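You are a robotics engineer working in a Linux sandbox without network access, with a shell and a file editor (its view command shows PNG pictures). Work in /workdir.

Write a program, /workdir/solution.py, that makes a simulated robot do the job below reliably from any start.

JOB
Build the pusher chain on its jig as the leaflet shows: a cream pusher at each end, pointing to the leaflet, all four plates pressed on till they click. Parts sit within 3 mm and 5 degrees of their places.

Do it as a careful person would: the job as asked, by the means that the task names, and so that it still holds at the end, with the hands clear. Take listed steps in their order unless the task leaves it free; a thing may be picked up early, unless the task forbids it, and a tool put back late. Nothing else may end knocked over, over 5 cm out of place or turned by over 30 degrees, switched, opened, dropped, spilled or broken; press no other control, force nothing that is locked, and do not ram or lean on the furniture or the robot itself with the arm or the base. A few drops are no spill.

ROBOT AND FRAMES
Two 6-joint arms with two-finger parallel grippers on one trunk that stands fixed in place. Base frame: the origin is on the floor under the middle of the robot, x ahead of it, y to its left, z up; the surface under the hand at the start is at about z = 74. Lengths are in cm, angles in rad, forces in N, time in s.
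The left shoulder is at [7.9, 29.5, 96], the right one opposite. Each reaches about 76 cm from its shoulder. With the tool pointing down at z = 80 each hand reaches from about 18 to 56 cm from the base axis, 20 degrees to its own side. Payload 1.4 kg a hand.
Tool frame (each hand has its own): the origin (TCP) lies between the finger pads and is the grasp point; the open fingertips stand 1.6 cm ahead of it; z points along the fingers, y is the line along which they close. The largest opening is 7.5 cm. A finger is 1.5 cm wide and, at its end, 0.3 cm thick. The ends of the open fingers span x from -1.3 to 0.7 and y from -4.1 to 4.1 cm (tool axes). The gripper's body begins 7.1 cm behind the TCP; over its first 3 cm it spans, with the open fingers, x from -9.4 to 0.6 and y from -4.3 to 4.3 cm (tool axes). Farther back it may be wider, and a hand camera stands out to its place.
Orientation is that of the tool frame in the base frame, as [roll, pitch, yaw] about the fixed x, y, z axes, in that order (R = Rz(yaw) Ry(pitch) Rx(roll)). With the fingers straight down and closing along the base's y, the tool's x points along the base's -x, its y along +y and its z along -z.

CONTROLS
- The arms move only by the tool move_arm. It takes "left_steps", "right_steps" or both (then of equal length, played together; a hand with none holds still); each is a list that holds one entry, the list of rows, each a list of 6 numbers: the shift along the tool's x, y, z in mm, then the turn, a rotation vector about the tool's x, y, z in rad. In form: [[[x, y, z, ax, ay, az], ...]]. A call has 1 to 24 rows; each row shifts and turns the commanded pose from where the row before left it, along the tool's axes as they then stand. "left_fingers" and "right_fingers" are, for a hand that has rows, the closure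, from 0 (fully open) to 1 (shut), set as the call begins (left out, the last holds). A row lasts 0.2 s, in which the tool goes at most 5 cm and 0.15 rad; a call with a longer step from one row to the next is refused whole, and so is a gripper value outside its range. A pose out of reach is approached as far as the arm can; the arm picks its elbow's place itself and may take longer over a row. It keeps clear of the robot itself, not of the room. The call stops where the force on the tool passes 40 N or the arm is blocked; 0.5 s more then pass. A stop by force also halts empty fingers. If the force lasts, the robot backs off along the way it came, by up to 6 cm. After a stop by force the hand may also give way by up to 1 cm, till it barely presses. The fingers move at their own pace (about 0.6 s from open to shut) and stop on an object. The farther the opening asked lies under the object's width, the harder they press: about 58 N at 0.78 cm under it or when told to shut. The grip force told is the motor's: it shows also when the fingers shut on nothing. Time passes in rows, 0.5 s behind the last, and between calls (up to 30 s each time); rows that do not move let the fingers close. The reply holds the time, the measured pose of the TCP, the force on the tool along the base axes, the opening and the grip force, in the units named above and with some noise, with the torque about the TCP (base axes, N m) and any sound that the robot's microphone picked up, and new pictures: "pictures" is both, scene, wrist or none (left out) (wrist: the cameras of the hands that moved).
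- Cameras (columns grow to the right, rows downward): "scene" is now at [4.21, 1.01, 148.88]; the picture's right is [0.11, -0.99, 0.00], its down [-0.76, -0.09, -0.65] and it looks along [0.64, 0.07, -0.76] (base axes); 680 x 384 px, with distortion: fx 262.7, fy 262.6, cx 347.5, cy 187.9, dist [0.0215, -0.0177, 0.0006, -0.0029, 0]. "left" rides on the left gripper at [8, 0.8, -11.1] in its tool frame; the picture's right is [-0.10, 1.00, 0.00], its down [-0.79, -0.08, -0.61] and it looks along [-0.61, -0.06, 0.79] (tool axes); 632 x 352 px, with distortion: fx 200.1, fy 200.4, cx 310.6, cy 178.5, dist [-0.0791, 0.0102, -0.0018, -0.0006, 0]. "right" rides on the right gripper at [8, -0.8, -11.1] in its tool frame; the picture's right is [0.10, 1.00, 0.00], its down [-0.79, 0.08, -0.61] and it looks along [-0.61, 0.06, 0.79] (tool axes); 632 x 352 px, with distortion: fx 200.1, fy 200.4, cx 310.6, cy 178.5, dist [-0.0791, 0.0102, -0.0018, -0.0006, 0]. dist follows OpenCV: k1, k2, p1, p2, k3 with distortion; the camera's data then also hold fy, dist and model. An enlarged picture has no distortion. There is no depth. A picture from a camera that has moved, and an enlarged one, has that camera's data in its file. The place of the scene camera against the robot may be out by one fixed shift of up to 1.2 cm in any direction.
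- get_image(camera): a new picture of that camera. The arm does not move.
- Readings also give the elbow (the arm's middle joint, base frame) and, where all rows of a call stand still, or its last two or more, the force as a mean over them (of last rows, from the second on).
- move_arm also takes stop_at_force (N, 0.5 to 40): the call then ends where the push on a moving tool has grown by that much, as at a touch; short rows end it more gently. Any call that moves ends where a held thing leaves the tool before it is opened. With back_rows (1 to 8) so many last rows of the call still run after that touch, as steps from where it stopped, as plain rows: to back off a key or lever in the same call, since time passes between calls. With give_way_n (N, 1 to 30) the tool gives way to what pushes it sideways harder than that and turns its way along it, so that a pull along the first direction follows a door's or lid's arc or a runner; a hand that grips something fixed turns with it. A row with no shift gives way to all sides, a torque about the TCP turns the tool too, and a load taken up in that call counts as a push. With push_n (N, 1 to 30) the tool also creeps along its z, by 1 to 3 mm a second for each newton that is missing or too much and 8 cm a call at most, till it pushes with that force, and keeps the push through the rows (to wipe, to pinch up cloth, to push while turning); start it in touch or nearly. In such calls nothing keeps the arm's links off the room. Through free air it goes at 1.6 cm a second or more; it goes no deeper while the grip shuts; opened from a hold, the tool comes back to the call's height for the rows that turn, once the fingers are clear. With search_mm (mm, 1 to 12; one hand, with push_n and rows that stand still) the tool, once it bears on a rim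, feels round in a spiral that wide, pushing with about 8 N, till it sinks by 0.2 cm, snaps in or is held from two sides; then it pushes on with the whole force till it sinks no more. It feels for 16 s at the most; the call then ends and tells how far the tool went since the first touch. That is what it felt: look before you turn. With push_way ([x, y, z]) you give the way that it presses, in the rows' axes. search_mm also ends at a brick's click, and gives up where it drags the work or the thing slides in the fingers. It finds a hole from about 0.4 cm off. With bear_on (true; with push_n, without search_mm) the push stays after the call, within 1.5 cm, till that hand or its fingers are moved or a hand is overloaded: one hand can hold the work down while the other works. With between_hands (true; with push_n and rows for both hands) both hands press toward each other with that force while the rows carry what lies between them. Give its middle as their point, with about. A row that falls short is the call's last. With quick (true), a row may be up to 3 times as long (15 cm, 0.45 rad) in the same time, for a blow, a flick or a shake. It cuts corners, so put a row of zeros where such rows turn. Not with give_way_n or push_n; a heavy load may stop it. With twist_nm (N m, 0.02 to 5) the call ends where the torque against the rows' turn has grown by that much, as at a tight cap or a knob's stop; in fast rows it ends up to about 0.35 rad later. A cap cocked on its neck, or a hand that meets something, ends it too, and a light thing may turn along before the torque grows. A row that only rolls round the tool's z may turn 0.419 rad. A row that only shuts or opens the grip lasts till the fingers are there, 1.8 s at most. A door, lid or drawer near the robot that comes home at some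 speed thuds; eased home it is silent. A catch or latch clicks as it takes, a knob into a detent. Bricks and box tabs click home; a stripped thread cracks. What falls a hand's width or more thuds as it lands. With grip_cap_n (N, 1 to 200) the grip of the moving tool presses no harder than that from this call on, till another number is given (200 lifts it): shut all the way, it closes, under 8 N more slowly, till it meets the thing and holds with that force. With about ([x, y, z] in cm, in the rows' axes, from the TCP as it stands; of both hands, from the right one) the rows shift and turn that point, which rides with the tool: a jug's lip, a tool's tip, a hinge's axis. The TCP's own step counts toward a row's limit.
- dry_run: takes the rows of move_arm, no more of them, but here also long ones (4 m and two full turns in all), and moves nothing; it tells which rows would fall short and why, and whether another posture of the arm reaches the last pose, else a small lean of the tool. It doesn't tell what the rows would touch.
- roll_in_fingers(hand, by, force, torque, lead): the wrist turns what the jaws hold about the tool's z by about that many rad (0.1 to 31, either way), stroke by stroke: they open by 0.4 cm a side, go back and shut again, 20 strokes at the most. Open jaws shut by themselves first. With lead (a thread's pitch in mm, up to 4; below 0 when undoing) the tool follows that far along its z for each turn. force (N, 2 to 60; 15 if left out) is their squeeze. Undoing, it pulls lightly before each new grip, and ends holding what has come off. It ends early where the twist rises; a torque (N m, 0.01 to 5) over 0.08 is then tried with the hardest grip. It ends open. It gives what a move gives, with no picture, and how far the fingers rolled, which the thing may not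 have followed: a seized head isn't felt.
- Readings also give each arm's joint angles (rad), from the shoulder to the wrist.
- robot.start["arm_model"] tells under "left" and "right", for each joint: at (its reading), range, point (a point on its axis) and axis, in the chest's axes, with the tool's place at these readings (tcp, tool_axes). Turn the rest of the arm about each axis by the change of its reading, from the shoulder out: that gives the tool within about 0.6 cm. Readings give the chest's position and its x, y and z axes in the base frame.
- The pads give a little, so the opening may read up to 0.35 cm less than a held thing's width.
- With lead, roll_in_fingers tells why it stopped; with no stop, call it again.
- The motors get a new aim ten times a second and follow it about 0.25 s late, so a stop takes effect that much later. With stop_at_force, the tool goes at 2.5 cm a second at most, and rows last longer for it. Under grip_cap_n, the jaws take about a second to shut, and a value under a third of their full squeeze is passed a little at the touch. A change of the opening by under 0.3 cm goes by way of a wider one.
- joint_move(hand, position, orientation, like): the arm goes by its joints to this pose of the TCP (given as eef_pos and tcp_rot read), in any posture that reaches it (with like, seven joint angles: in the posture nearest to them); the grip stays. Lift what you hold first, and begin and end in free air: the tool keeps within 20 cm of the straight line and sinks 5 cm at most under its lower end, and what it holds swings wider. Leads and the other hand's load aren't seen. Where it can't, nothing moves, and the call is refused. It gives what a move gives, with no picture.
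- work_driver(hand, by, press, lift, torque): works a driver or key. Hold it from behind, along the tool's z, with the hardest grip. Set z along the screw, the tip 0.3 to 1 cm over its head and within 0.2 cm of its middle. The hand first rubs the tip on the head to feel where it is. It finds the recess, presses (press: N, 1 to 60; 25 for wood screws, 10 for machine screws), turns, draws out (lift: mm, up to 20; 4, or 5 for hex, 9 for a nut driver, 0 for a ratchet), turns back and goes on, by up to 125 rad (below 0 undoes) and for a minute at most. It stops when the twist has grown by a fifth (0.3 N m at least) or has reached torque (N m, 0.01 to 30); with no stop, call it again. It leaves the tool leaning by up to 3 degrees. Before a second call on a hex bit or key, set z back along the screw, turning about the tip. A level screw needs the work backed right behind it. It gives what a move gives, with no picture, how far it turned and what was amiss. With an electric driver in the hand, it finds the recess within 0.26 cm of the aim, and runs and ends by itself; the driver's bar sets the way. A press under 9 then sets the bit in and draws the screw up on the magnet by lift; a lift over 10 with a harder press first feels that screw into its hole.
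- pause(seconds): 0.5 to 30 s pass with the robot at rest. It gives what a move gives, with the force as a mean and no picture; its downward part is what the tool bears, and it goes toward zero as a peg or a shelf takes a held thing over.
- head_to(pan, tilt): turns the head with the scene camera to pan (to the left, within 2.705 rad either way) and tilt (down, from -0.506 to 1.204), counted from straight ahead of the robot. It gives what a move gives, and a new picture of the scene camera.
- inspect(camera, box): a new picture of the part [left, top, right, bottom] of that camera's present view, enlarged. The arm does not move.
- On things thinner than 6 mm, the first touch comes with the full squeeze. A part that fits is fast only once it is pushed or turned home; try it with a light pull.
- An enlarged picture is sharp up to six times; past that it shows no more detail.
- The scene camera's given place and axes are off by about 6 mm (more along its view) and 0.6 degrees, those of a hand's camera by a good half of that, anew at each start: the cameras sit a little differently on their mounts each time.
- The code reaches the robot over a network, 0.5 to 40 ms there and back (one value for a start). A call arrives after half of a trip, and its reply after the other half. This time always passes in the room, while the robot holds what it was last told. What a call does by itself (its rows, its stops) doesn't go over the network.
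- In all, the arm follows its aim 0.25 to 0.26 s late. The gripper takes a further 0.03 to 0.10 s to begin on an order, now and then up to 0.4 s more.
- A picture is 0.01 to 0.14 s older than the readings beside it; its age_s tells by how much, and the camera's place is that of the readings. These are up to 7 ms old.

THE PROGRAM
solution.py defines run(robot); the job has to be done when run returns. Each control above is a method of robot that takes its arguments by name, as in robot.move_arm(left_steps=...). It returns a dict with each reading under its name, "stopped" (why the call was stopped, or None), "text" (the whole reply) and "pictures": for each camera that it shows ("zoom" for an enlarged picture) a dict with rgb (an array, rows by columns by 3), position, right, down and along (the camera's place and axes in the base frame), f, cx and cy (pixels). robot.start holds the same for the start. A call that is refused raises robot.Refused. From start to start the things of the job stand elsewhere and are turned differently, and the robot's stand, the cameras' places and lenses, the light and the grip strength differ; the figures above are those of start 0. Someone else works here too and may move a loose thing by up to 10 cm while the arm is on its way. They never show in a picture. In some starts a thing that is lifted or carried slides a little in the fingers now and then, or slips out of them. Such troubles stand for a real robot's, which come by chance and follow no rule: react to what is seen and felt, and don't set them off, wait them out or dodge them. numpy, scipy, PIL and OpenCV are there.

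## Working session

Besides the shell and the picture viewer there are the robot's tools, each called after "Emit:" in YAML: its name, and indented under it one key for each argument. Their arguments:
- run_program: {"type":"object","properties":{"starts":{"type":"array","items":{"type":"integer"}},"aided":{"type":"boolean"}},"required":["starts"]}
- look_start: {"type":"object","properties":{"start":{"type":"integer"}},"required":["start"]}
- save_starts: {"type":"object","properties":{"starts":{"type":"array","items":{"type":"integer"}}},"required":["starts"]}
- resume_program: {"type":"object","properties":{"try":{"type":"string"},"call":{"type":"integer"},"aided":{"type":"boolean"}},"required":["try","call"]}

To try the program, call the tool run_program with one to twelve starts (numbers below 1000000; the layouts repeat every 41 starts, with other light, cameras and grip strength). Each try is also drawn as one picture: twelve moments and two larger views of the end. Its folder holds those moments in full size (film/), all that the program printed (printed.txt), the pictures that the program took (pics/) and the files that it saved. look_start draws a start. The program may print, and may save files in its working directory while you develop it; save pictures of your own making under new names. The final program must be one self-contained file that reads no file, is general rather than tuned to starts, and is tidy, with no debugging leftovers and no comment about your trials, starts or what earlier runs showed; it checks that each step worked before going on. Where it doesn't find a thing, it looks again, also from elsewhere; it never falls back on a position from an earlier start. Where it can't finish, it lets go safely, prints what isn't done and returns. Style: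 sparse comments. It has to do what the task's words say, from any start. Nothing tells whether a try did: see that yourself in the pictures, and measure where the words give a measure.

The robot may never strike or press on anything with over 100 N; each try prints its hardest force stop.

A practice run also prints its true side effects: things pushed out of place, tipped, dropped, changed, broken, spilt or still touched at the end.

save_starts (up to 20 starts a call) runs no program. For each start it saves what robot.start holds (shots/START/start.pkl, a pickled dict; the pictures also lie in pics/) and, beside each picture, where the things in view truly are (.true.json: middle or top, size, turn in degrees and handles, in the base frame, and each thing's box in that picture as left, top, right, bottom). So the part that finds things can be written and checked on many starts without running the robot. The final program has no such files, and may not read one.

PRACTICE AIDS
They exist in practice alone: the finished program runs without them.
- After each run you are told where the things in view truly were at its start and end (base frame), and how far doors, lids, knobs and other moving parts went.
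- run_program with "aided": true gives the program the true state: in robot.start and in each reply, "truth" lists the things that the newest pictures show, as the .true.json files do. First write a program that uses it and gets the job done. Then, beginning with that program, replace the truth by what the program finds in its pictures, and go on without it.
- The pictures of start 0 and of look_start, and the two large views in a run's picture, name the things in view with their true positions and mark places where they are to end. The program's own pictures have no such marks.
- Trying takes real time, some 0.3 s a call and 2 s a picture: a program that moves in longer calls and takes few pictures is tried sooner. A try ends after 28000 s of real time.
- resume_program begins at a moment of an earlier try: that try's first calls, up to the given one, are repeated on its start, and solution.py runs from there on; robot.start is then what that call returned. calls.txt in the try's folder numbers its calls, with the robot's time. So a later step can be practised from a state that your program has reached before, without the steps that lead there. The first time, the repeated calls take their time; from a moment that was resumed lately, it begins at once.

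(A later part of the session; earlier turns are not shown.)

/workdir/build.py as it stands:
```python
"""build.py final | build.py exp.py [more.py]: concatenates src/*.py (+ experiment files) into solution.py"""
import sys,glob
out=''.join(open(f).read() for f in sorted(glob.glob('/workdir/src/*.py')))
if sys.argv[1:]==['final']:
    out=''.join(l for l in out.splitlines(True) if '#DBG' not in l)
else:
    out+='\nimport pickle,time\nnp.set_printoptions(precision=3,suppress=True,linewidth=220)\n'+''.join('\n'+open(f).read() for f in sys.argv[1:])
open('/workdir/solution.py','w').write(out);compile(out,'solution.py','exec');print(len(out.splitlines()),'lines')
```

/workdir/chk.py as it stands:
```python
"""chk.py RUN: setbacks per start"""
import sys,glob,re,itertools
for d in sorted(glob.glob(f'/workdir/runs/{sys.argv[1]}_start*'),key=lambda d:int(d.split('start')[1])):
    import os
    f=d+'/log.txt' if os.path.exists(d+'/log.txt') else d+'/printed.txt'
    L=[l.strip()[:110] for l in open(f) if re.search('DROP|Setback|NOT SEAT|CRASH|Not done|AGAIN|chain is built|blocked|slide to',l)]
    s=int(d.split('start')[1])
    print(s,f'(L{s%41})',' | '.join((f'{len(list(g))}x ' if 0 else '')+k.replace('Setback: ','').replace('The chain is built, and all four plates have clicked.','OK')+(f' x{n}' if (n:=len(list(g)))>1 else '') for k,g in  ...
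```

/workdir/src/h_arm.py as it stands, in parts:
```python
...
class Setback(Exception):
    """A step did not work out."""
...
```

Emit:
run_program:
  starts: [293,328,329,330,331,332,333,335,336,337]

```text
start 293: the program ran to its end; ended at 1452 s after 1119 calls; force stops 0; side effects: none; picture: runs/032_start293/film.png
truly, at the start (base frame, cm): pin link middle [37.7, 40.8, 75.4], turned 11.0 degrees; inner link middle [37.0, -0.4, 74.9], turned 67.0 degrees; pin link middle [55.6, 36.1, 75.4], turned -145.0 degrees; inner link middle [68.4, -5.6, 74.9], turned -169.0 degrees; pin link middle [41.8, 23.3, 75.4], turned -111.0 degrees; inner link middle [46.2, -38.4, 74.9], turned 162.0 degrees; pin link middle [54.1, 24.6, 75.4], turned 13.0 degrees; inner link middle [67.5, -43.3, 74.9], turned 176.0 degrees; pusher plate middle [56.3, 4.3, 76.1], turned 154.0 degrees; plain plate middle [47.4, 8.3, 74.8], turned -8.0 degrees; plain plate middle [50.8, -18.0, 74.8], turned -174.0 degrees; pusher plate middle [50.4, -12.3, 74.8], turned -176.0 degrees
truly, at the end (base frame, cm): pin link middle [57.5, -9.0, 76.6], turned -90.0 degrees; inner link middle [57.5, 8.9, 76.4], turned -90.0 degrees; pin link middle [57.5, -1.8, 76.6], turned -90.0 degrees; inner link middle [57.5, -12.6, 76.4], turned -90.0 degrees; pin link middle [57.5, 12.5, 76.6], turned -90.0 degrees; inner link middle [57.5, -5.4, 76.4], turned 91.0 degrees; pin link middle [57.5, 5.4, 76.6], turned 90.0 degrees; inner link middle [57.5, 1.8, 76.4], turned 90.0 degrees; pusher plate middle [60.4, 12.5, 78.0], turned -90.0 degrees; plain plate middle [57.5, 5.4, 77.5], turned -90.0 degrees; plain plate middle [57.5, -1.8, 77.5], turned 90.0 degrees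; pusher plate middle [60.4, -9.0, 78.0], turned -90.0 degrees

start 328: the program ran to its end; ended at 1208 s after 918 calls; force stops 0; side effects: none; picture: runs/032_start328/film.png
truly, at the start (base frame, cm): pin link middle [31.7, 25.1, 75.4], turned 135.0 degrees; inner link middle [47.7, -40.0, 74.9], turned 69.0 degrees; pin link middle [46.0, 16.8, 75.4], turned 84.0 degrees; inner link middle [44.2, -21.2, 74.9], turned -47.0 degrees; pin link middle [38.1, 37.5, 75.4], turned -14.0 degrees; inner link middle [54.1, -23.8, 74.9], turned 153.0 degrees; pin link middle [62.4, 34.5, 75.4], turned -69.0 degrees; inner link middle [32.9, -39.9, 74.9], turned -83.0 degrees; pusher plate middle [39.3, 4.0, 76.3], turned -90.0 degrees; plain plate middle [32.1, 6.8, 74.2], turned 69.0 degrees; plain plate middle [45.8, -10.8, 75.1], turned 177.0 degrees; pusher plate middle [37.5, -8.5, 76.2], turned 21.0 degrees
truly, at the end (base frame, cm): pin link middle [52.5, 5.4, 76.6], turned 90.0 degrees; inner link middle [52.5, -12.5, 76.4], turned -90.0 degrees; pin link middle [52.5, 12.5, 76.6], turned 90.0 degrees; inner link middle [52.5, -5.3, 76.4], turned -91.0 degrees; pin link middle [52.5, -1.8, 76.6], turned -90.0 degrees; inner link middle [52.5, 8.9, 76.4], turned -90.0 degrees; pin link middle [52.5, -8.9, 76.6], turned -90.0 degrees; inner link middle [52.5, 1.8, 76.4], turned 89.0 degrees; pusher plate middle [55.3, 12.5, 78.0], turned -90.0 degrees; plain plate middle [52.5, 5.4, 77.5], turned -90.0 degrees; plain plate middle [52.5, -1.8, 77.5], turned 90.0 degrees; pusher plate middle [55.3, -8.9, 78.0], turned -90.0 degrees

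start 329: the program ran to its end; ended at 1561 s after 1060 calls; force stops 0; side effects: none; picture: runs/032_start329/film.png
truly, at the start (base frame, cm): pin link middle [30.5, 27.5, 75.4], turned -104.0 degrees; inner link middle [51.0, -34.7, 74.9], turned -44.0 degrees; pin link middle [55.3, 29.2, 75.4], turned 170.0 degrees; inner link middle [45.4, -25.3, 74.9], turned 156.0 degrees; pin link middle [34.3, 43.1, 75.4], turned 80.0 degrees; inner link middle [47.7, -19.2, 74.9], turned 28.0 degrees; pin link middle [46.4, 42.9, 75.4], turned 45.0 degrees; inner link middle [39.1, -13.6, 74.9], turned -66.0 degrees; pusher plate middle [31.5, 8.9, 75.3], turned 91.0 degrees; plain plate middle [29.4, 14.2, 75.3], turned 178.0 degrees; plain plate middle [31.1, -18.1, 74.2], turned 75.0 degrees; pusher plate middle [33.6, 0.1, 76.1], turned 18.0 degrees
truly, at the end (base frame, cm): pin link middle [47.5, -4.0, 76.6], turned -89.0 degrees; inner link middle [47.5, 13.9, 76.4], turned 89.0 degrees; pin link middle [47.5, 3.2, 76.6], turned -90.0 degrees; inner link middle [47.5, -7.5, 76.4], turned -90.0 degrees; pin link middle [47.5, 17.5, 76.6], turned 91.0 degrees; inner link middle [47.5, 6.8, 76.4], turned 90.0 degrees; pin link middle [47.5, 10.4, 76.6], turned 91.0 degrees; inner link middle [47.5, -0.4, 76.4], turned 89.0 degrees; pusher plate middle [50.3, 17.6, 78.0], turned -89.0 degrees; plain plate middle [47.5, 10.4, 77.5], turned -89.0 degrees; plain plate middle [47.5, 3.2, 77.5], turned 90.0 degrees; pusher plate middle [50.4, -3.9, 78.0], turned -89.0 degrees

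start 330: the program ran to its end; ended at 1413 s after 1041 calls; force stops 2, the hardest at 40 N; side effects: none; picture: runs/032_start330/film.png
truly, at the start (base frame, cm): pin link middle [35.6, 33.9, 75.4], turned -106.0 degrees; inner link middle [52.1, -34.2, 74.9], turned 73.0 degrees; pin link middle [54.9, 35.8, 75.4], turned 143.0 degrees; inner link middle [41.1, -23.9, 74.9], turned -124.0 degrees; pin link middle [65.7, 11.1, 75.4], turned 177.0 degrees; inner link middle [41.3, -35.4, 74.9], turned -178.0 degrees; pin link middle [42.4, 47.5, 75.4], turned 48.0 degrees; inner link middle [52.5, -18.2, 74.9], turned 1.0 degrees; pusher plate middle [30.7, 5.8, 74.8], turned 33.0 degrees; plain plate middle [39.4, 22.3, 74.2], turned 0.0 degrees; plain plate middle [52.7, -4.8, 75.6], turned 37.0 degrees; pusher plate middle [35.8, -4.8, 76.3], turned -32.0 degrees
truly, at the end (base frame, cm): pin link middle [52.6, 17.5, 76.6], turned -90.0 degrees; inner link middle [52.5, -7.6, 76.4], turned -91.0 degrees; pin link middle [52.5, -4.0, 76.6], turned 90.0 degrees; inner link middle [52.5, 6.8, 76.4], turned -90.0 degrees; pin link middle [52.5, 3.2, 76.6], turned 90.0 degrees; inner link middle [52.6, 13.9, 76.4], turned 90.0 degrees; pin link middle [52.5, 10.3, 76.6], turned 90.0 degrees; inner link middle [52.6, -0.4, 76.4], turned -90.0 degrees; pusher plate middle [55.4, -4.0, 78.0], turned -90.0 degrees; plain plate middle [52.5, 10.3, 77.5], turned 90.0 degrees; plain plate middle [52.5, 3.2, 77.5], turned 90.0 degrees; pusher plate middle [55.4, 17.5, 78.0], turned -90.0 degrees

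start 331: the program ran to its end; ended at 1346 s after 1027 calls; force stops 0; side effects: none; picture: runs/032_start331/film.png
truly, at the start (base frame, cm): pin link middle [62.9, 25.6, 75.4], turned 148.0 degrees; inner link middle [45.6, -18.9, 74.9], turned -165.0 degrees; pin link middle [48.4, 21.2, 75.4], turned -86.0 degrees; inner link middle [55.5, -31.5, 74.9], turned 179.0 degrees; pin link middle [41.0, 25.6, 75.4], turned 74.0 degrees; inner link middle [44.7, -32.6, 74.9], turned 131.0 degrees; pin link middle [33.3, 40.6, 75.4], turned -9.0 degrees; inner link middle [38.4, -33.9, 74.9], turned -108.0 degrees; pusher plate middle [41.3, 8.1, 75.5], turned -72.0 degrees; plain plate middle [31.7, 18.7, 74.2], turned -73.0 degrees; plain plate middle [51.9, -10.0, 75.6], turned 85.0 degrees; pusher plate middle [39.5, -7.3, 75.8], turned -91.0 degrees
truly, at the end (base frame, cm): pin link middle [52.5, -8.9, 76.6], turned 90.0 degrees; inner link middle [52.5, -12.5, 76.4], turned 90.0 degrees; pin link middle [52.5, -1.8, 76.6], turned -90.0 degrees; inner link middle [52.5, 1.8, 76.4], turned -90.0 degrees; pin link middle [52.5, 12.6, 76.6], turned 90.0 degrees; inner link middle [52.5, -5.4, 76.4], turned 90.0 degrees; pin link middle [52.5, 5.4, 76.6], turned -90.0 degrees; inner link middle [52.5, 9.0, 76.4], turned 90.0 degrees; pusher plate middle [55.3, 12.6, 78.0], turned -90.0 degrees; plain plate middle [52.5, 5.4, 77.5], turned 89.0 degrees; plain plate middle [52.5, -1.8, 77.5], turned 90.0 degrees; pusher plate middle [55.4, -8.9, 78.0], turned -90.0 degrees

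start 332: the program ran to its end; ended at 1211 s after 860 calls; force stops 0; side effects: none; picture: runs/032_start332/film.png
truly, at the start (base frame, cm): pin link middle [48.3, 23.0, 75.4], turned -57.0 degrees; inner link middle [42.8, -29.4, 74.9], turned 149.0 degrees; pin link middle [27.7, 30.2, 75.4], turned -40.0 degrees; inner link middle [26.2, -14.1, 74.9], turned 5.0 degrees; pin link middle [41.0, 29.5, 75.4], turned -179.0 degrees; inner link middle [46.8, -44.2, 74.9], turned -147.0 degrees; pin link middle [36.0, 14.3, 75.4], turned -146.0 degrees; inner link middle [49.6, -35.6, 74.9], turned 81.0 degrees; pusher plate middle [34.9, -0.5, 75.6], turned -166.0 degrees; plain plate middle [25.3, 12.2, 74.2], turned -99.0 degrees; plain plate middle [34.4, -17.0, 75.3], turned 141.0 degrees; pusher plate middle [27.5, -12.6, 76.1], turned -172.0 degrees
truly, at the end (base frame, cm): pin link middle [47.5, 0.3, 76.6], turned -90.0 degrees; inner link middle [47.6, -10.4, 76.4], turned -90.0 degrees; pin link middle [47.5, -14.0, 76.6], turned -90.0 degrees; inner link middle [47.5, 3.9, 76.4], turned 90.0 degrees; pin link middle [47.5, -6.8, 76.6], turned 90.0 degrees; inner link middle [47.5, -17.6, 76.4], turned 90.0 degrees; pin link middle [47.5, 7.5, 76.6], turned -90.0 degrees; inner link middle [47.5, -3.2, 76.4], turned -90.0 degrees; pusher plate middle [50.3, 7.5, 78.0], turned -90.0 degrees; plain plate middle [47.5, 0.3, 77.5], turned -90.0 degrees; plain plate middle [47.5, -6.8, 77.5], turned 90.0 degrees; pusher plate middle [50.3, -14.0, 78.0], turned -90.0 degrees

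start 333: the program ran to its end; ended at 1540 s after 1169 calls; force stops 0; side effects: none; picture: runs/032_start333/film.png
truly, at the start (base frame, cm): pin link middle [26.2, 23.9, 75.4], turned 94.0 degrees; inner link middle [34.7, -34.4, 74.9], turned -43.0 degrees; pin link middle [22.1, 21.2, 75.4], turned -87.0 degrees; inner link middle [31.7, -18.7, 74.9], turned 12.0 degrees; pin link middle [32.8, 41.1, 75.4], turned -84.0 degrees; inner link middle [23.9, -39.1, 74.9], turned 108.0 degrees; pin link middle [38.1, 48.8, 75.4], turned 166.0 degrees; inner link middle [29.0, -26.3, 74.9], turned 49.0 degrees; pusher plate middle [42.5, 5.6, 76.1], turned -71.0 degrees; plain plate middle [43.9, 18.6, 75.6], turned -138.0 degrees; plain plate middle [44.3, -10.3, 75.6], turned 98.0 degrees; pusher plate middle [32.2, -2.2, 75.3], turned -75.0 degrees
truly, at the end (base frame, cm): pin link middle [42.5, 3.2, 76.6], turned 90.0 degrees; inner link middle [42.5, -7.6, 76.4], turned 90.0 degrees; pin link middle [42.5, -4.0, 76.6], turned 90.0 degrees; inner link middle [42.5, -0.4, 76.4], turned 90.0 degrees; pin link middle [42.5, 17.5, 76.6], turned -89.0 degrees; inner link middle [42.6, 14.0, 76.4], turned 90.0 degrees; pin link middle [42.5, 10.4, 76.6], turned 90.0 degrees; inner link middle [42.6, 6.8, 76.4], turned 90.0 degrees; pusher plate middle [45.4, 17.6, 78.0], turned -89.0 degrees; plain plate middle [42.5, 10.4, 77.5], turned 90.0 degrees; plain plate middle [42.5, 3.2, 77.5], turned -90.0 degrees; pusher plate middle [45.3, -4.0, 78.0], turned -90.0 degrees

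start 335: the program ran to its end; ended at 1238 s after 901 calls; force stops 0; side effects: none; picture: runs/032_start335/film.png
truly, at the start (base frame, cm): pin link middle [30.1, 22.5, 75.4], turned -16.0 degrees; inner link middle [40.3, -27.6, 74.9], turned 132.0 degrees; pin link middle [32.2, 43.6, 75.4], turned 159.0 degrees; inner link middle [28.8, -29.1, 74.9], turned 164.0 degrees; pin link middle [39.3, 29.4, 75.4], turned -163.0 degrees; inner link middle [47.4, -37.6, 74.9], turned 127.0 degrees; pin link middle [24.6, 16.5, 75.4], turned 87.0 degrees; inner link middle [35.2, -20.5, 74.9], turned -70.0 degrees; pusher plate middle [33.4, 2.1, 75.3], turned 110.0 degrees; plain plate middle [43.1, 3.7, 75.6], turned 117.0 degrees; plain plate middle [26.1, -18.6, 75.8], turned 58.0 degrees; pusher plate middle [41.1, -11.4, 76.1], turned -147.0 degrees; leaflet middle [62.1, -3.0, 87.3], turned -94.0 degrees
truly, at the end (base frame, cm): pin link middle [42.5, 7.6, 76.6], turned 90.0 degrees; inner link middle [42.5, -17.6, 76.4], turned -90.0 degrees; pin link middle [42.5, -6.8, 76.6], turned 90.0 degrees; inner link middle [42.5, 4.0, 76.4], turned 90.0 degrees; pin link middle [42.5, 0.4, 76.6], turned -90.0 degrees; inner link middle [42.5, -10.4, 76.4], turned -91.0 degrees; pin link middle [42.5, -14.0, 76.6], turned -90.0 degrees; inner link middle [42.5, -3.2, 76.4], turned -89.0 degrees; pusher plate middle [45.3, 7.6, 78.0], turned -90.0 degrees; plain plate middle [42.5, -6.8, 77.5], turned -90.0 degrees; plain plate middle [42.5, 0.4, 77.5], turned 90.0 degrees; pusher plate middle [45.3, -14.0, 78.0], turned -90.0 degrees

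start 336: the program ran to its end; ended at 1329 s after 999 calls; force stops 0; side effects: none; picture: runs/032_start336/film.png
truly, at the start (base frame, cm): pin link middle [60.1, 41.3, 75.4], turned 95.0 degrees; inner link middle [44.8, -13.3, 74.9], turned 24.0 degrees; pin link middle [45.2, 24.7, 75.4], turned -160.0 degrees; inner link middle [38.8, -34.0, 74.9], turned -100.0 degrees; pin link middle [48.6, 35.8, 75.4], turned 56.0 degrees; inner link middle [33.8, -20.4, 74.9], turned 44.0 degrees; pin link middle [43.8, 43.0, 75.4], turned 1.0 degrees; inner link middle [55.6, -15.4, 74.9], turned 34.0 degrees; pusher plate middle [31.6, 4.9, 74.7], turned -27.0 degrees; plain plate middle [31.7, 18.9, 74.2], turned 69.0 degrees; plain plate middle [31.8, -13.7, 74.2], turned 101.0 degrees; pusher plate middle [31.9, -5.6, 75.4], turned 102.0 degrees
truly, at the end (base frame, cm): pin link middle [52.5, -4.0, 76.6], turned 89.0 degrees; inner link middle [52.5, -7.5, 76.4], turned -90.0 degrees; pin link middle [52.5, 17.5, 76.6], turned -90.0 degrees; inner link middle [52.5, 13.9, 76.4], turned 89.0 degrees; pin link middle [52.5, 3.2, 76.6], turned 91.0 degrees; inner link middle [52.5, 6.7, 76.4], turned -90.0 degrees; pin link middle [52.5, 10.3, 76.6], turned -90.0 degrees; inner link middle [52.5, -0.4, 76.4], turned 90.0 degrees; pusher plate middle [55.3, -4.0, 78.0], turned -91.0 degrees; plain plate middle [52.5, 10.3, 77.5], turned -90.0 degrees; plain plate middle [52.5, 3.2, 77.5], turned -90.0 degrees; pusher plate middle [55.3, 17.6, 78.0], turned -89.0 degrees

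start 337: the program ran to its end; ended at 1322 s after 981 calls; force stops 0; side effects: none; picture: runs/032_start337/film.png
truly, at the start (base frame, cm): pin link middle [42.9, 44.4, 75.4], turned -108.0 degrees; inner link middle [43.6, -13.6, 74.9], turned 97.0 degrees; pin link middle [41.9, 26.1, 75.4], turned 107.0 degrees; inner link middle [45.8, -33.2, 74.9], turned -21.0 degrees; pin link middle [32.0, 38.0, 75.4], turned 10.0 degrees; inner link middle [38.1, -13.7, 74.9], turned 24.0 degrees; pin link middle [31.7, 44.3, 75.4], turned 38.0 degrees; inner link middle [30.9, -23.6, 74.9], turned 74.0 degrees; pusher plate middle [33.6, 10.5, 75.8], turned -17.0 degrees; plain plate middle [25.1, 19.4, 74.2], turned 45.0 degrees; plain plate middle [45.4, -4.7, 75.5], turned 81.0 degrees; pusher plate middle [46.3, 6.6, 76.1], turned -41.0 degrees
truly, at the end (base frame, cm): pin link middle [47.5, 8.2, 76.6], turned -90.0 degrees; inner link middle [47.5, -2.5, 76.4], turned 90.0 degrees; pin link middle [47.5, 1.1, 76.6], turned 90.0 degrees; inner link middle [47.5, 4.6, 76.4], turned 90.0 degrees; pin link middle [47.5, 22.6, 76.6], turned -90.0 degrees; inner link middle [47.5, 11.8, 76.4], turned -90.0 degrees; pin link middle [47.5, 15.4, 76.6], turned -89.0 degrees; inner link middle [47.5, 19.0, 76.4], turned -90.0 degrees; pusher plate middle [50.4, 1.1, 78.0], turned -90.0 degrees; plain plate middle [47.5, 15.4, 77.5], turned -89.0 degrees; plain plate middle [47.5, 8.2, 77.5], turned 90.0 degrees; pusher plate middle [50.3, 22.5, 78.0], turned -90.0 degrees
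```

```bash
cd /workdir && python chk.py 032 2>&1 | tail -60; python build.py final && python lint.py; wc -l solution.py; grep -n -i "sabot\|DBG\|truth" solution.py | head
```

```text
293 (L6) sabotage | OK
328 (L0) one pin link is not where it was seen | the left arm fell short: out of reach | sabotage | OK
329 (L1) sabotage | no hand can get at one pusher plate x4 | OK
330 (L2) one pin link is not where it was seen | sabotage | the right arm fell short: stopped in row 1 (right hand): the force on the tool passed its limit at 40 x2 | OK
331 (L3) sabotage | OK
332 (L4) sabotage | OK
333 (L5) sabotage | NOT SEATED | the pin link has not gone down into its place | NOT SEATED | the right arm fell short: stopped in row 1 (right hand): the held thing left the tool; the commanded  | OK
335 (L7) sabotage | OK
336 (L8) sabotage | OK
337 (L9) one plain plate is not where it was seen | sabotage | OK
2140 lines
long []
prints ['print("Setback:", setback)', 'print("Not done: " + ", ".join(missing) if missing else "The chain is built, and']
2140 solution.py
```

```bash
cd /workdir && mkdir -p bak/ctx13 && cp -r src solution.py build.py bak/ctx13/ && grep -n -i "GONE\|SABOTAGE\|STOP\|Setback\|NOT SEATED" runs/032_start330/log.txt | cut -c1-260; echo; grep -n -i "GONE\|SABOTAGE\|STOP\|Setback\|NOT SEATED" runs/032_start333/log.txt | cut -c1-260; echo; grep -n -i "GONE\|SABOTAGE\|STOP\|Setback\|NOT SEATED" runs/032_start329/log.txt | cut -c1-260
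```

```text
90:Setback: one pin link is not where it was seen
388:== SABOTAGE mode 2 seat 7.2
389:Setback: sabotage
393:GONE [('inner link', 7.2)]
477:STOP stopped in row 1 (right hand): the force on the tool passed its limit at 40 N (the readings are from after the stop); the commanded pose is now the measured one [ 0.42  0.56  2.23 -0.34  1.67  0.17] []
478:Setback: the right arm fell short: stopped in row 1 (right hand): the force on the tool passed its limit at 40 N (the readings are from after the stop); the commanded pose is now the measured one
480:STOP stopped in row 1 (right hand): the force on the tool passed its limit at 40 N (the readings are from after the stop); the commanded pose is now the measured one [ 0.41  0.55  2.24 -0.33  1.68  0.16] []
481:Setback: the right arm fell short: stopped in row 1 (right hand): the force on the tool passed its limit at 40 N (the readings are from after the stop); the commanded pose is now the measured one

247:== SABOTAGE mode 1 seat -10.8
248:Setback: sabotage
257:GONE [('pin link', -10.8)]
294:NOT SEATED
295:Setback: the pin link has not gone down into its place
383:STOP stopped in row 1 (right hand): the held thing left the tool; the commanded pose is now the measured one [ 0.63  0.81  1.28  0.99  1.55 -0.97] []
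384:NOT SEATED
385:Setback: the right arm fell short: stopped in row 1 (right hand): the held thing left the tool; the commanded pose is now the measured one

371:== SABOTAGE mode 2 seat -7.200000000000001
372:Setback: sabotage
376:GONE [('inner link', -7.200000000000001)]
513:Setback: no hand can get at one pusher plate
518:Setback: no hand can get at one pusher plate
523:Setback: no hand can get at one pusher plate
528:Setback: no hand can get at one pusher plate
```

```bash
cd /workdir && cat src/n_job.py
```

```text
# ---------------------------------------------------------------- the job

MOST_STEPS, MOST_SETBACKS = 70, 16


def choose(bench, seats):
    """The next move and the seats that it leads to. Whatever lies on or behind the jig goes first."""
    kind = seats[0].kind
    strays = [p for p in bench.loose() if astray(bench, p)]
    if len(strays) == 1 and strays[0].kind == kind:
        options = [(strays, seats)]
    else:
        options = [([p for p in strays if p.failures < 4], ())]
    for parts, goal in options + [([p for p in bench.loose() if p.kind == kind], seats)]:
        move = min((best_move(bench, p, goal) for p in parts), key=lambda m: m.cost, default=None)
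        if move and move.cost < np.inf:
            return move, goal
    for part in bench.loose():
        for arm in bench.hover(part.middle) if part.kind == kind and not part.checked else ():
            bench.confirm(arm, part)
            bench.check_neighbours(arm, part)
            return choose(bench, seats)
    bench.focus = None
    if lacking(kind, bench.parts) and bench.search(kind):
        return choose(bench, seats)
    bench.focus = min((p for p in bench.loose() if p.kind == kind), key=lambda p: p.failures, default=None)
    raise Setback(f"no {kind} is to be found within reach")


def step(bench, seats):
    move = approach(bench, *choose(bench, seats))
    part = move.part
    log(f"== {part.kind} {part.X[:2, 3]} {move.arm.side} w{move.grasp.width}/{move.grasp.span} pitch {np.arccos(min(1, -move.start[2, 2])) / DEG:.0f} to {move.seat.x if move.seat else move.X[:3, 3]} cost {move.cost:.1f}")  #DBG
    for seat in seats:
        if seat.kind == part.kind and seat.takes(bench.jig, part.X) and (part.failures < 2 or bench.spare_clicks()):
            return seat_part(bench, move.arm, part, seat, part.X)
    if not move.grasp.width:
        return slide(bench, move)
    grip = pick(bench, move)
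    if move.seat:
        seat_part(bench, move.arm, part, move.seat, move.X)
    else:
        if part.lying:
            bench.surveyed, bench.trouble = None, move.X[:3, 3]
        set_down(bench, grip, move.X)


def free_hands(bench):
    """Puts back whatever a hand still holds, and lifts the hands off the work."""
    for arm in bench.arms:
        grip, arm.grip = arm.grip, None
        if grip:
            if arm.gap > grip.asked + 0.15 and not grip.part.seat:
                with contextlib.suppress(Setback):
                    grip.carry(raised(grip.part.X, 2.0), bench.terrain(grip.part))
                    grip.lower(grip.part.X)
            arm.fingers(max(arm.gap + 0.3, grip.width) + SLACK)
        if not arm.parked:
            with contextlib.suppress(Setback):
                arm.glide(raised(arm.goal, 4), 0.8)


def note_mishap(bench):
    """Remembers the part that gave trouble, and where to look for it."""
    bench.focus.checked = False
    bench.mishaps.append(copy.copy(bench.focus))
    place = next((arm.grip.X[:3, 3] for arm in bench.arms if arm.grip and not arm.grip.holds), bench.focus.middle)
    bench.trouble = np.r_[place[:2], bench.terrain().under(place, 1.0)]


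def build(bench):
    setbacks = 0
    for _ in range(MOST_STEPS):
        stage, bench.focus = bench.stage(), None
        if stage is None or setbacks > MOST_SETBACKS:
            return
        try:
            if bench.surveyed is not stage:
                free_hands(bench)
                bench.prepare()
                bench.survey()
                bench.surveyed = stage = bench.stage()
            step(bench, bench.open_seats(stage))
        except (Setback, ValueError, bench.robot.Refused) as setback:
            if not isinstance(setback, Setback): log("CRASH " + __import__("traceback").format_exc())  #DBG
            print("Setback:", setback)
            setbacks, bench.surveyed = setbacks + 1, None
            if bench.focus:
                note_mishap(bench)


def run(robot):
    bench = Bench(robot)
    try:
        build(bench)
    finally:
        for _ in range(3):
            with contextlib.suppress(Setback):
                free_hands(bench)
                bench.park()
    missing = [f"{seat.kind} {stage.index(seat) + 1}" for stage in STAGES for seat in bench.open_seats(stage)]
    print("Not done: " + ", ".join(missing) if missing else "The chain is built, and all four plates have clicked.")
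```

```bash
cd /workdir && sed -n 440,500p runs/032_start330/log.txt | cut -c1-240
```

```text
  part pusher plate [31.46  3.61 74.34] tilt 9 score 0.89
  part plain plate [ 44.4  -14.46  74.01] tilt 1 score 0.99
  part plain plate [38.42 22.6  74.07] tilt 2 score 0.99
[104] locate plain plate [0.92] ends 0.90 face 1.00 share 1.00 tilt 0.2 z 74.09 d [-1.52  1.43  0.16  1.43 -0.36 -0.38]
== plain plate [38.27 22.74] left w5.4/5.4 pitch 23 to -3.6 cost 2.9
   servo 0 [ 0.89 -0.27  0.04 -0.41 -0.28 -0.1 ]
   servo 3 [ 0.32 -0.01  0.48 -0.28 -0.21 -0.11]
[105] locate plain plate [0.98] ends 0.96 face 1.00 share 1.00 tilt 0.5 z 74.02 d [ 0.65 -0.25 -0.7  -0.22 -0.12  0.15]
   servo 2 [-0.53 -0.31  1.17 -0.03 -0.28  0.03]
   servo 4 [-0.09 -0.84 -3.8   0.09 -0.06 -0.47]
shut gap 5.11 for 5.4 touches True miss [ 0.82  0.68  3.02 -0.1   0.03  0.59] F [-2.82  2.52 15.29]
[106] in hand 0.95 share 0.88 gap 5.11 d [ 0.01 -0.14  2.52 -0.26  0.55  0.37]
   servo 2 [ 1.08  0.66 -0.87  0.17 -0.29  0.23]
[107] in hand 0.92 share 0.88 gap 5.11 d [ 0.09 -0.02 -0.03 -0.24 -0.3  -0.12]
[108] jig 0.49 n 577 d [ 0.27  1.36  2.52 -0.03  0.19  0.07]
   servo 2 [-0.96  1.04 -0.07 -0.12  0.1   0.02]
[109] in hand 0.93 share 0.88 gap 5.11 d [-0.02 -0.01  0.01  0.01 -0.05  0.  ]
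[110] jig 0.49 n 567 d [-0.25 -0.1  -0.36 -0.07 -0.    0.07]
   servo 0 [-0.82  0.77 -0.18 -0.18  0.14  0.09]
   trim 5 [ 0.31 -0.29 -0.03]
  over: at [-0.31 -0.29  3.2 ] rot [-0.15  0.29  0.04] F [-3.9  2.1  0.1] gap 5.11
backed off [ -1.53   0.95 -12.38   0.39   0.56   0.13]
   servo 1 [ 0.67 -0.84  3.9  -0.38 -0.55 -0.13]
   servo 0 [ 1.06 -0.74 -2.51 -0.22  0.2   0.21]
[111] jig 0.75 n 174 d [ 0.92 -0.2   0.97 -0.    0.22 -0.17]
[112] examine 0.99 [-0.69 -0.21  1.53] rot [ 0.68  0.96 -0.24]
   servo 2 [-0.5  -0.47 -0.13 -0.2   0.4  -0.  ]
   HEARD snap
   force 4 off [-1.44 -1.22 -2.89] F [-1.86  0.22  6.6 ] clicks 1
   force 8 off [-1.59 -1.91 -3.21] F [ 0.31  0.15 11.41] clicks 1
[113] locate plain plate [0.98] ends 0.98 face 1.00 share 1.00 tilt 0.2 z 74.08 d [-0.26 -1.1   0.64 -0.75 -0.31  0.1 ]
== plain plate [ 44.38 -14.56] right w1.8/1.8 pitch 37 to 3.6 cost 3.9
   servo 2 [-0.95 -0.85  1.18  0.01 -0.12 -0.01]
   servo 1 [-0.41 -0.12 -0.03  0.05 -0.11  0.05]
[114] locate plain plate [0.98] ends 0.98 face 1.00 share 1.00 tilt 0.6 z 73.96 d [-1.88 -0.45 -1.17 -0.48  0.44  0.1 ]
   servo 1 [ 0.63  0.49  1.4  -0.04 -0.12  0.16]
   servo 4 [ 1.39  0.53 -1.76  0.4  -0.43 -0.24]
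STOP stopped in row 1 (right hand): the force on the tool passed its limit at 40 N (the readings are from after the stop); the commanded pose is now the measured one [ 0.42  0.56  2.23 -0.34  1.67  0.17] []
Setback: the right arm fell short: stopped in row 1 (right hand): the force on the tool passed its limit at 40 N (the readings are from after the stop); the commanded pose is now the measured one
   servo 3 [-0.28  0.23  0.9   0.16 -0.29 -0.1 ]
STOP stopped in row 1 (right hand): the force on the tool passed its limit at 40 N (the readings are from after the stop); the commanded pose is now the measured one [ 0.41  0.55  2.24 -0.33  1.68  0.16] []
Setback: the right arm fell short: stopped in row 1 (right hand): the force on the tool passed its limit at 40 N (the readings are from after the stop); the commanded pose is now the measured one
   pusher plate [0.93 0.89] next 0.47
   plain plate [0.99 0.95] next 0.59

  part pusher plate [33.53 -7.04 75.65] tilt 1 score 0.93
  part pusher plate [31.46  3.61 74.34] tilt 9 score 0.89
  part plain plate [ 45.8  -14.05  74.06] tilt 1 score 0.95
[115] locate plain plate [0.98] ends 0.97 face 1.00 share 1.00 tilt 0.5 z 74.00 d [-1.31 -0.88 -0.6  -0.45  1.65 -0.29]
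== plain plate [ 45.67 -14.13] right w1.8/1.8 pitch 37 to 3.6 cost 5.4
   servo 2 [ 0.49 -0.08  1.42 -0.13 -0.26 -0.12]
   servo 0 [-0.25 -0.17 -0.67 -0.11 -0.21 -0.09]
[116] locate plain plate [0.98] ends 0.98 face 1.00 share 1.00 tilt 0.6 z 73.96 d [-0.75 -0.35 -0.37  0.08  0.15 -0.02]
   servo 0 [-0.33 -0.19 -0.23 -0.01 -0.1  -0.12]
   servo 4 [-0.14  0.31 -0.92  0.1  -0.11 -0.03]
shut gap 1.62 for 1.8 touches True miss [ 2.45  0.4  -0.02  0.21 -0.68  0.03] F [-2.02 -0.6   5.95]
[117] in hand 0.96 share 0.74 gap 1.62 d [ 1.19  0.08  0.3  -0.11  0.39  0.22]
   servo 0 [ 0.95 -0.58 -0.26  0.14  0.19  0.2 ]
[118] in hand 0.75 share 0.74 gap 1.62 d [-0.01 -0.01  0.11 -0.13  0.11  0.03]
[119] jig 0.63 n 493 d [-0.68  1.15  0.07 -0.11  0.43  0.13]
   servo 0 [ 0.97 -0.27 -1.09  0.42 -0.04  0.16]
```

```bash
cd /workdir && sed -n 495,545p runs/032_start329/log.txt | cut -c1-240; tail -5 runs/032_start330/printed.txt | cut -c1-300
```

```text
[123] in hand 0.90 share 0.77 gap 1.09 d [ 0.17 -0.   -0.25 -0.1  -0.57  0.05]
[124] jig 0.54 n 442 d [ 0.52 -0.74  1.63  0.02  0.53 -0.12]
   servo 1 [ 0.57 -0.67 -1.75  0.05  0.05  0.16]
[125] in hand 0.88 share 0.83 gap 1.09 d [-0.1   0.    0.16  0.07  0.4   0.05]
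[126] jig 0.56 n 390 d [-0.3  -0.57 -0.8  -0.05  0.09  0.02]
   servo 0 [ 0.43 -0.6  -0.48 -0.1  -0.05  0.3 ]
   trim 1 [ 0.19 -0.26  0.33]
  over: at [-0.25 -0.19  8.89] rot [ 0.03 -0.05 -0.34] F [ 0.1  2.4 -1.5] gap 1.09
backed off [-0.44 -0.56 -4.68 -0.29  0.35 -0.34]
   servo 0 [ 0.44  0.56  4.68  0.29 -0.35  0.34]
   servo 1 [-0.    0.4  -1.71 -0.04 -0.4  -0.09]
[127] jig 0.61 n 334 d [ 0.5   0.84 -0.41  0.   -0.03  0.06]
[128] examine 0.85 [ 0.15 -0.8   2.99] rot [-1.41 -0.03  0.91]
   servo 1 [-0.7  -0.39 -1.34 -0.34  0.01 -0.01]
   HEARD snap
   force 4 off [-0.53  0.02 -2.09] F [-2.85 -1.96  6.24] clicks 2
   force 8 off [-0.57 -0.46 -2.67] F [-0.39 -0.76 10.7 ] clicks 2
[129] locate pusher plate [0.84] ends 0.79 face 1.00 share 0.80 tilt 0.8 z 74.53 d [-1.86  0.36 -0.14 -0.6   1.18 -0.07]
Setback: no hand can get at one pusher plate
   pusher plate [0.89 0.86] next 0.45

  part pusher plate [34.53  8.6  74.66] tilt 1 score 0.86
[130] locate pusher plate [0.77] ends 0.62 face 0.60 share 0.79 tilt 0.2 z 74.62 d [-0.15  0.02 -0.38 -0.79 -0.14  0.25]
Setback: no hand can get at one pusher plate
   pusher plate [0.89 0.85] next 0.46

  part pusher plate [34.57  8.6  74.8 ] tilt 1 score 0.85
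[131] locate pusher plate [0.76] ends 0.73 face 1.00 share 0.66 tilt 0.8 z 74.56 d [-0.31  0.54 -2.41  0.26  0.46 -0.36]
Setback: no hand can get at one pusher plate
   pusher plate [0.89 0.8 ] next 0.45

  part pusher plate [34.52  8.66 74.74] tilt 0 score 0.80
[132] locate pusher plate [0.78] ends 0.75 face 1.00 share 0.62 tilt 0.7 z 74.53 d [ 0.32  0.16 -2.13  0.4  -0.37 -0.27]
Setback: no hand can get at one pusher plate
   pusher plate [0.89 0.78] next 0.45

  part pusher plate [34.6   8.6  74.77] tilt 0 score 0.78
[133] locate pusher plate [0.79] ends 0.81 face 1.00 share 0.87 tilt 0.4 z 74.73 d [-0.99 -0.47 -0.39  0.1   0.46  0.32]
== pusher plate [34.5   8.55] left w1.2/1.2 pitch 37 to [38.84 25.35 74.  ] cost 9.3
   servo 1 [ 0.63  0.14 -0.7   0.35 -0.12  0.03]
   servo 0 [-0.17 -0.15 -0.56  0.3  -0.21 -0.1 ]
[134] locate pusher plate [0.75] ends 0.72 face 1.00 share 0.74 tilt 0.5 z 74.50 d [-1.22  2.04 -2.23  0.29  0.12 -0.06]
   servo 0 [-0.41 -0.46 -0.28  0.13 -0.22 -0.26]
   servo 3 [-0.39 -0.33  0.48  0.22  0.14 -0.18]
shut gap 1.06 for 1.2 touches False miss [-0.1   0.15 -0.59 -0.12 -0.14  0.18] F [-0.19  1.47  1.21]
[135] in hand 0.78 share 0.89 gap 1.06 d [ 0.44  0.    0.29 -0.06 -0.23  0.41]
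   servo 1 [ 0.85  0.12  2.02 -0.02 -0.14 -0.22]
[136] in hand 0.81 share 0.89 gap 1.06 d [ 0.13  0.01 -0.28  0.02  0.14 -0.07]
   servo 0 [-1.18 -0.24  0.31 -0.15 -0.1  -0.06]
backed off [-1.62 -0.35 -3.35 -0.01  0.3   0.07]
   servo 0 [ 1.62  0.35  3.35  0.01 -0.3  -0.07]
```

```bash
cd /workdir && for r in 027 028 029 030 031 032; do for d in runs/${r}_start*; do [ -d $d ] || continue; f=$d/log.txt; [ -f $f ] || f=$d/printed.txt; n=$(grep -c "Setback.*limit at 40" $f); [ $n -gt 0 ] && echo $d $n; done; done; cat src/i_grasp.py | head -330
```

```text
runs/031_start293 1
runs/031_start308 1
runs/032_start330 2


# ---------------------------------------------------------------- choosing grasps

PITCHES = np.arange(-45, 31, 7.5) * DEG
ALONG, ACROSS = 90 * DEG, 0.0
SLACK = 1.0
MIDDLE = {PIN: (0, 0, 0.8), INNER: (0, 0, 0.9), PLAIN: (0, 0, 0.15), PUSHER: (0, 1.1, 0.4)}


def hold(point, closing, pitch, depth):
    """The tool's pose whose pads are centred on the point, with the fingertips' lowest corner at the depth."""
    R = tool(closing, pitch)
    levels = np.linspace(TIP, -2, 73)
    edges = [np.c_[x, 0 * levels, levels] @ R.T for x in (finger_section(levels, 0)[2], 0 * levels + TIP_FRONT)]
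    lowest = min(e[0, 2] for e in edges)
    tip = np.linspace(edges[0][0], edges[1][0], 25)
    sides = [np.r_[tip[::way], e] if e[0, 2] > lowest + 1e-6 else e for e, way in zip(edges, (-1, 1))]
    middle = np.mean([[np.interp(lowest + point[2] - depth, s[:, 2], s[:, i]) for i in (0, 1)] for s in sides], 0)
    return pose([point[0] - middle[0], point[1] - middle[1], depth - lowest], R)


class Grasp:
    """The tool's pose G in a held part's frame, and the pose rest over a free spot in which the part is let go.

    A skewed grasp starts from another pose and swings the part round.
    """

    def __init__(self, G, width, risk, pivot=(0, 0, 0), skew=0.0, rest=np.eye(4)):
        self.G, self.width, self.risk, self.rest = G, width, risk, rest
        self.start = moved(G, np.r_[0, 0, 0, UP * skew], np.array(pivot))
        self.span = round(width / np.cos(skew) + 1.9 * abs(np.tan(skew)), 2)


def clears(kind, G, width):
    return SHAPES[kind].gap(apply(G, finger_points(width + SLACK))).min() > 0.12


@functools.cache
def grasps_of(kind):
    ways = {
        PIN: [((0, 0, 1.3), ALONG, 0.65, 4.38, 0, 0)]
        + [((x, 0, 1.3), a * DEG, 0.65, 0.78, 1.2, 0) for x in (-HALF, HALF) for a in range(0, 180, 20)],
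        INNER: [((0, 0, 1.4), ALONG, 0.55, 5.4, 0.4, 0)]
        + [((x, 0, 1.4), ACROSS, 0.45, 1.8, 0.5 * abs(x) + abs(skew) / 10, skew * DEG)
           for x in (0, -1.5, 1.5) for skew in (0, -20, 20, -40, 40)]
        + [((x, 0, 1.6), ACROSS, 1.0, 1.8, 1.5 + 0.5 * abs(x) + abs(skew) / 10, skew * DEG)
           for x in (0, -0.8, 0.8, -1.5, 1.5, -2.2, 2.2) for skew in (0, -20, 20)],
        PLAIN: [((x, 0, max(d, -0.05) + 0.17), closing, d, width, risk + 0.3 * abs(x) + extra, 0)
                for x, closing, width, risk in (*((x, ACROSS, 1.8, 0) for x in (0, -1, 1)), (0, ALONG, 5.4, 0.8))
                for d, extra in ((-0.15, 0), (0, 0.15), (0.1, 1.5))]
        + [((0, 0, 0.17), ACROSS, 0, 1.8, 4, skew * DEG) for skew in (-30, 30)],
        PUSHER: [((0, y, 0.9), ALONG, 0.48, 1.2, 0.2 * abs(y - 1.9), 0) for y in (0.6, 1.9, 3.2, 4.5)]
        + [((0, 3.8, 0.9), ALONG, 0.48, 1.2, 4, skew * DEG) for skew in (-30, 30)],
    }[kind]
    found = []
    for (point, closing, depth, width, risk, skew), pitch, turn in itertools.product(ways, PITCHES, (0, np.pi)):
        G = hold(point, closing + turn, pitch, depth)
        if clears(kind, G, width) and (not skew or pitch < -25 * DEG):
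            lean = (pitch / (30 * DEG)) ** 2 * (0.7 if pitch < 0 else 0.3) * (1.7 if kind in (PLAIN, INNER) else 1)
            found.append(Grasp(G, width, risk + lean, point, skew))
    return found


@functools.cache
def righting_grasps(kind):
    """Grasps of a link on its side. Let go nearly upright, it falls onto its plate; held across, it stays as it is."""
    lying, found = ON_ITS_SIDE[kind], []
    ways = {
        PIN: [((0, 0, 0.15), ALONG, 0.3, 5.4, 0)] + [((x, 0, 1.5), ALONG, 0.17, 0.78, 2) for x in (-HALF, HALF)],
        INNER: [((0, 0, 0.9), ALONG, 0.3, 5.4, 0), ((0, 0, 0.9), ACROSS, 0.6, 1.8, 1)],
    }[kind]
    for (point, closing, depth, width, risk), pitch, turn in itertools.product(ways, PITCHES, (0, np.pi)):
        G = inv(lying) @ hold(apply(lying, point), closing + turn, pitch, depth)
        for last in (PITCHES[[0, 1, 6, -2, -1]] if closing == ALONG else [pitch]) if clears(kind, G, width) else ():
            rest = pose(R=tool(closing + turn, last) @ G[:3, :3].T)
            lowest = min(apply(rest, surface_points(kind))[:, 2].min(),
                         apply(rest @ G, finger_points(width))[:, 2].min() - 0.2)
            lean = min(tilt_of(rest), np.pi - tilt_of(rest) if kind == INNER else np.pi) / DEG
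            cost = risk + np.clip((lean - (35 if kind == PIN else 25)) / 5, 0, 5) + 0.5 * (pitch ** 2 + last ** 2)
            found.append(Grasp(G, width, cost, rest=shifted(rest, -np.r_[apply(rest, MIDDLE[kind])[:2], lowest])))
    return found


@functools.cache
def touches_of(kind):
    """Poses of the shut fingertips on top of a part. Leaning sideways, they reach farther than any grasp."""
    top, found = {INNER: INNER_TOP, PUSHER: BAR_TOP}.get(kind, PLATE), []
    leans = [(pitch, 0) for pitch in (15, 0, -15, -30, -45)] + [(0, roll) for roll in (-55, -45, -30, 30, 45, 55)]
    for yaw, (pitch, roll) in itertools.product(range(0, 360, 30), leans):
        R = tool(yaw * DEG, pitch * DEG, roll * DEG)
        tips = finger_points(0.0) @ R.T
        G = pose(UP * top - tips[tips[:, 2] < tips[:, 2].min() + 0.01].mean(0), R)
        if clears(kind, raised(G, 0.3), -SLACK):
            found.append(Grasp(G, 0.0, (pitch ** 2 + roll ** 2) / 45 ** 2))
    return found


def reach_cost(arm, poses):
    """Rises as the poses, or those 5 cm above them, come near the arm's limits or its own shoulder."""
    above = poses.copy()
    above[..., 2, 3] += 5
    q = np.stack([arm.cal.rough_joints(poses), arm.cal.rough_joints(above)])
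    room = np.minimum(leeway(q), (q[..., 2] - 0.58) * 0.6).min(0)
    lens = (poses @ (10.4, 0, -12.5, 1))[..., :2]
    column = np.linalg.norm(lens - shoulder(arm.side)[:2], axis=-1)
    cost = 0.8 * (1 - room / 0.25).clip(0) ** 2 + 30 * (0.05 - room).clip(0)
    cost += 0.25 * (15 - column).clip(0) + 2 * (q[0, ..., 2] - 2.45).clip(0)
    return np.where((leeway(q).min(0) > 0.05) & (column > 9.5), cost, np.inf)


def room_cost(terrain, poses, widths):
    """Rises as the open fingers come near anything; infinite where the hand does not fit."""
    cost = np.where(terrain.depth(poses, BULK, 1.0) > -0.7, np.inf, 0.0)
    for width in np.unique(widths):
        these = np.flatnonzero((widths == width) & np.isfinite(cost))
        shut = terrain.depth(poses[these], finger_points(width), 0.1)
        depths = [terrain.depth(poses[these], finger_points(width + SLACK), grow) for grow in (0.1, 0.3, 0.5)]
        cost[these] += np.where((shut > 0.09) | (depths[0] > 0.22), np.inf, 0)
        cost[these] += 6 * (depths[0] - 0.07).clip(0) + 1.2 * (depths[1] > 0.2) + 0.3 * (depths[2] > 0.2)
    return cost


def trunk_cost(arm, X):
    """The robot keeps the hand, as if it were wide open, off its trunk and shoulder."""
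    if X[0, 3] > 32:
        return 0.0
    hull = apply(forward(arm.side, arm.cal.rough_joints(X)), np.r_[BULK, finger_points(OPEN)[::3]])
    gap = min(TRUNK.gap(hull).min(), np.linalg.norm(hull[:, :2] - shoulder(arm.side)[:2], axis=1).min() - 6.5)
    return 1.5 * max(2.2 - gap, 0) if gap > 0.7 else np.inf


def grasp_costs(arm, poses, widths, terrain):
    cost = reach_cost(arm, poses)
    able = np.flatnonzero(np.isfinite(cost))
    cost[able] += room_cost(terrain, poses[able], widths[able]) + [trunk_cost(arm, X) for X in poses[able]]
    return cost


def backward(T):
    """The way out of a grasp: as near to straight up as the pads allow."""
    return unit(UP - T[:3, 1] * T[2, 1])
```

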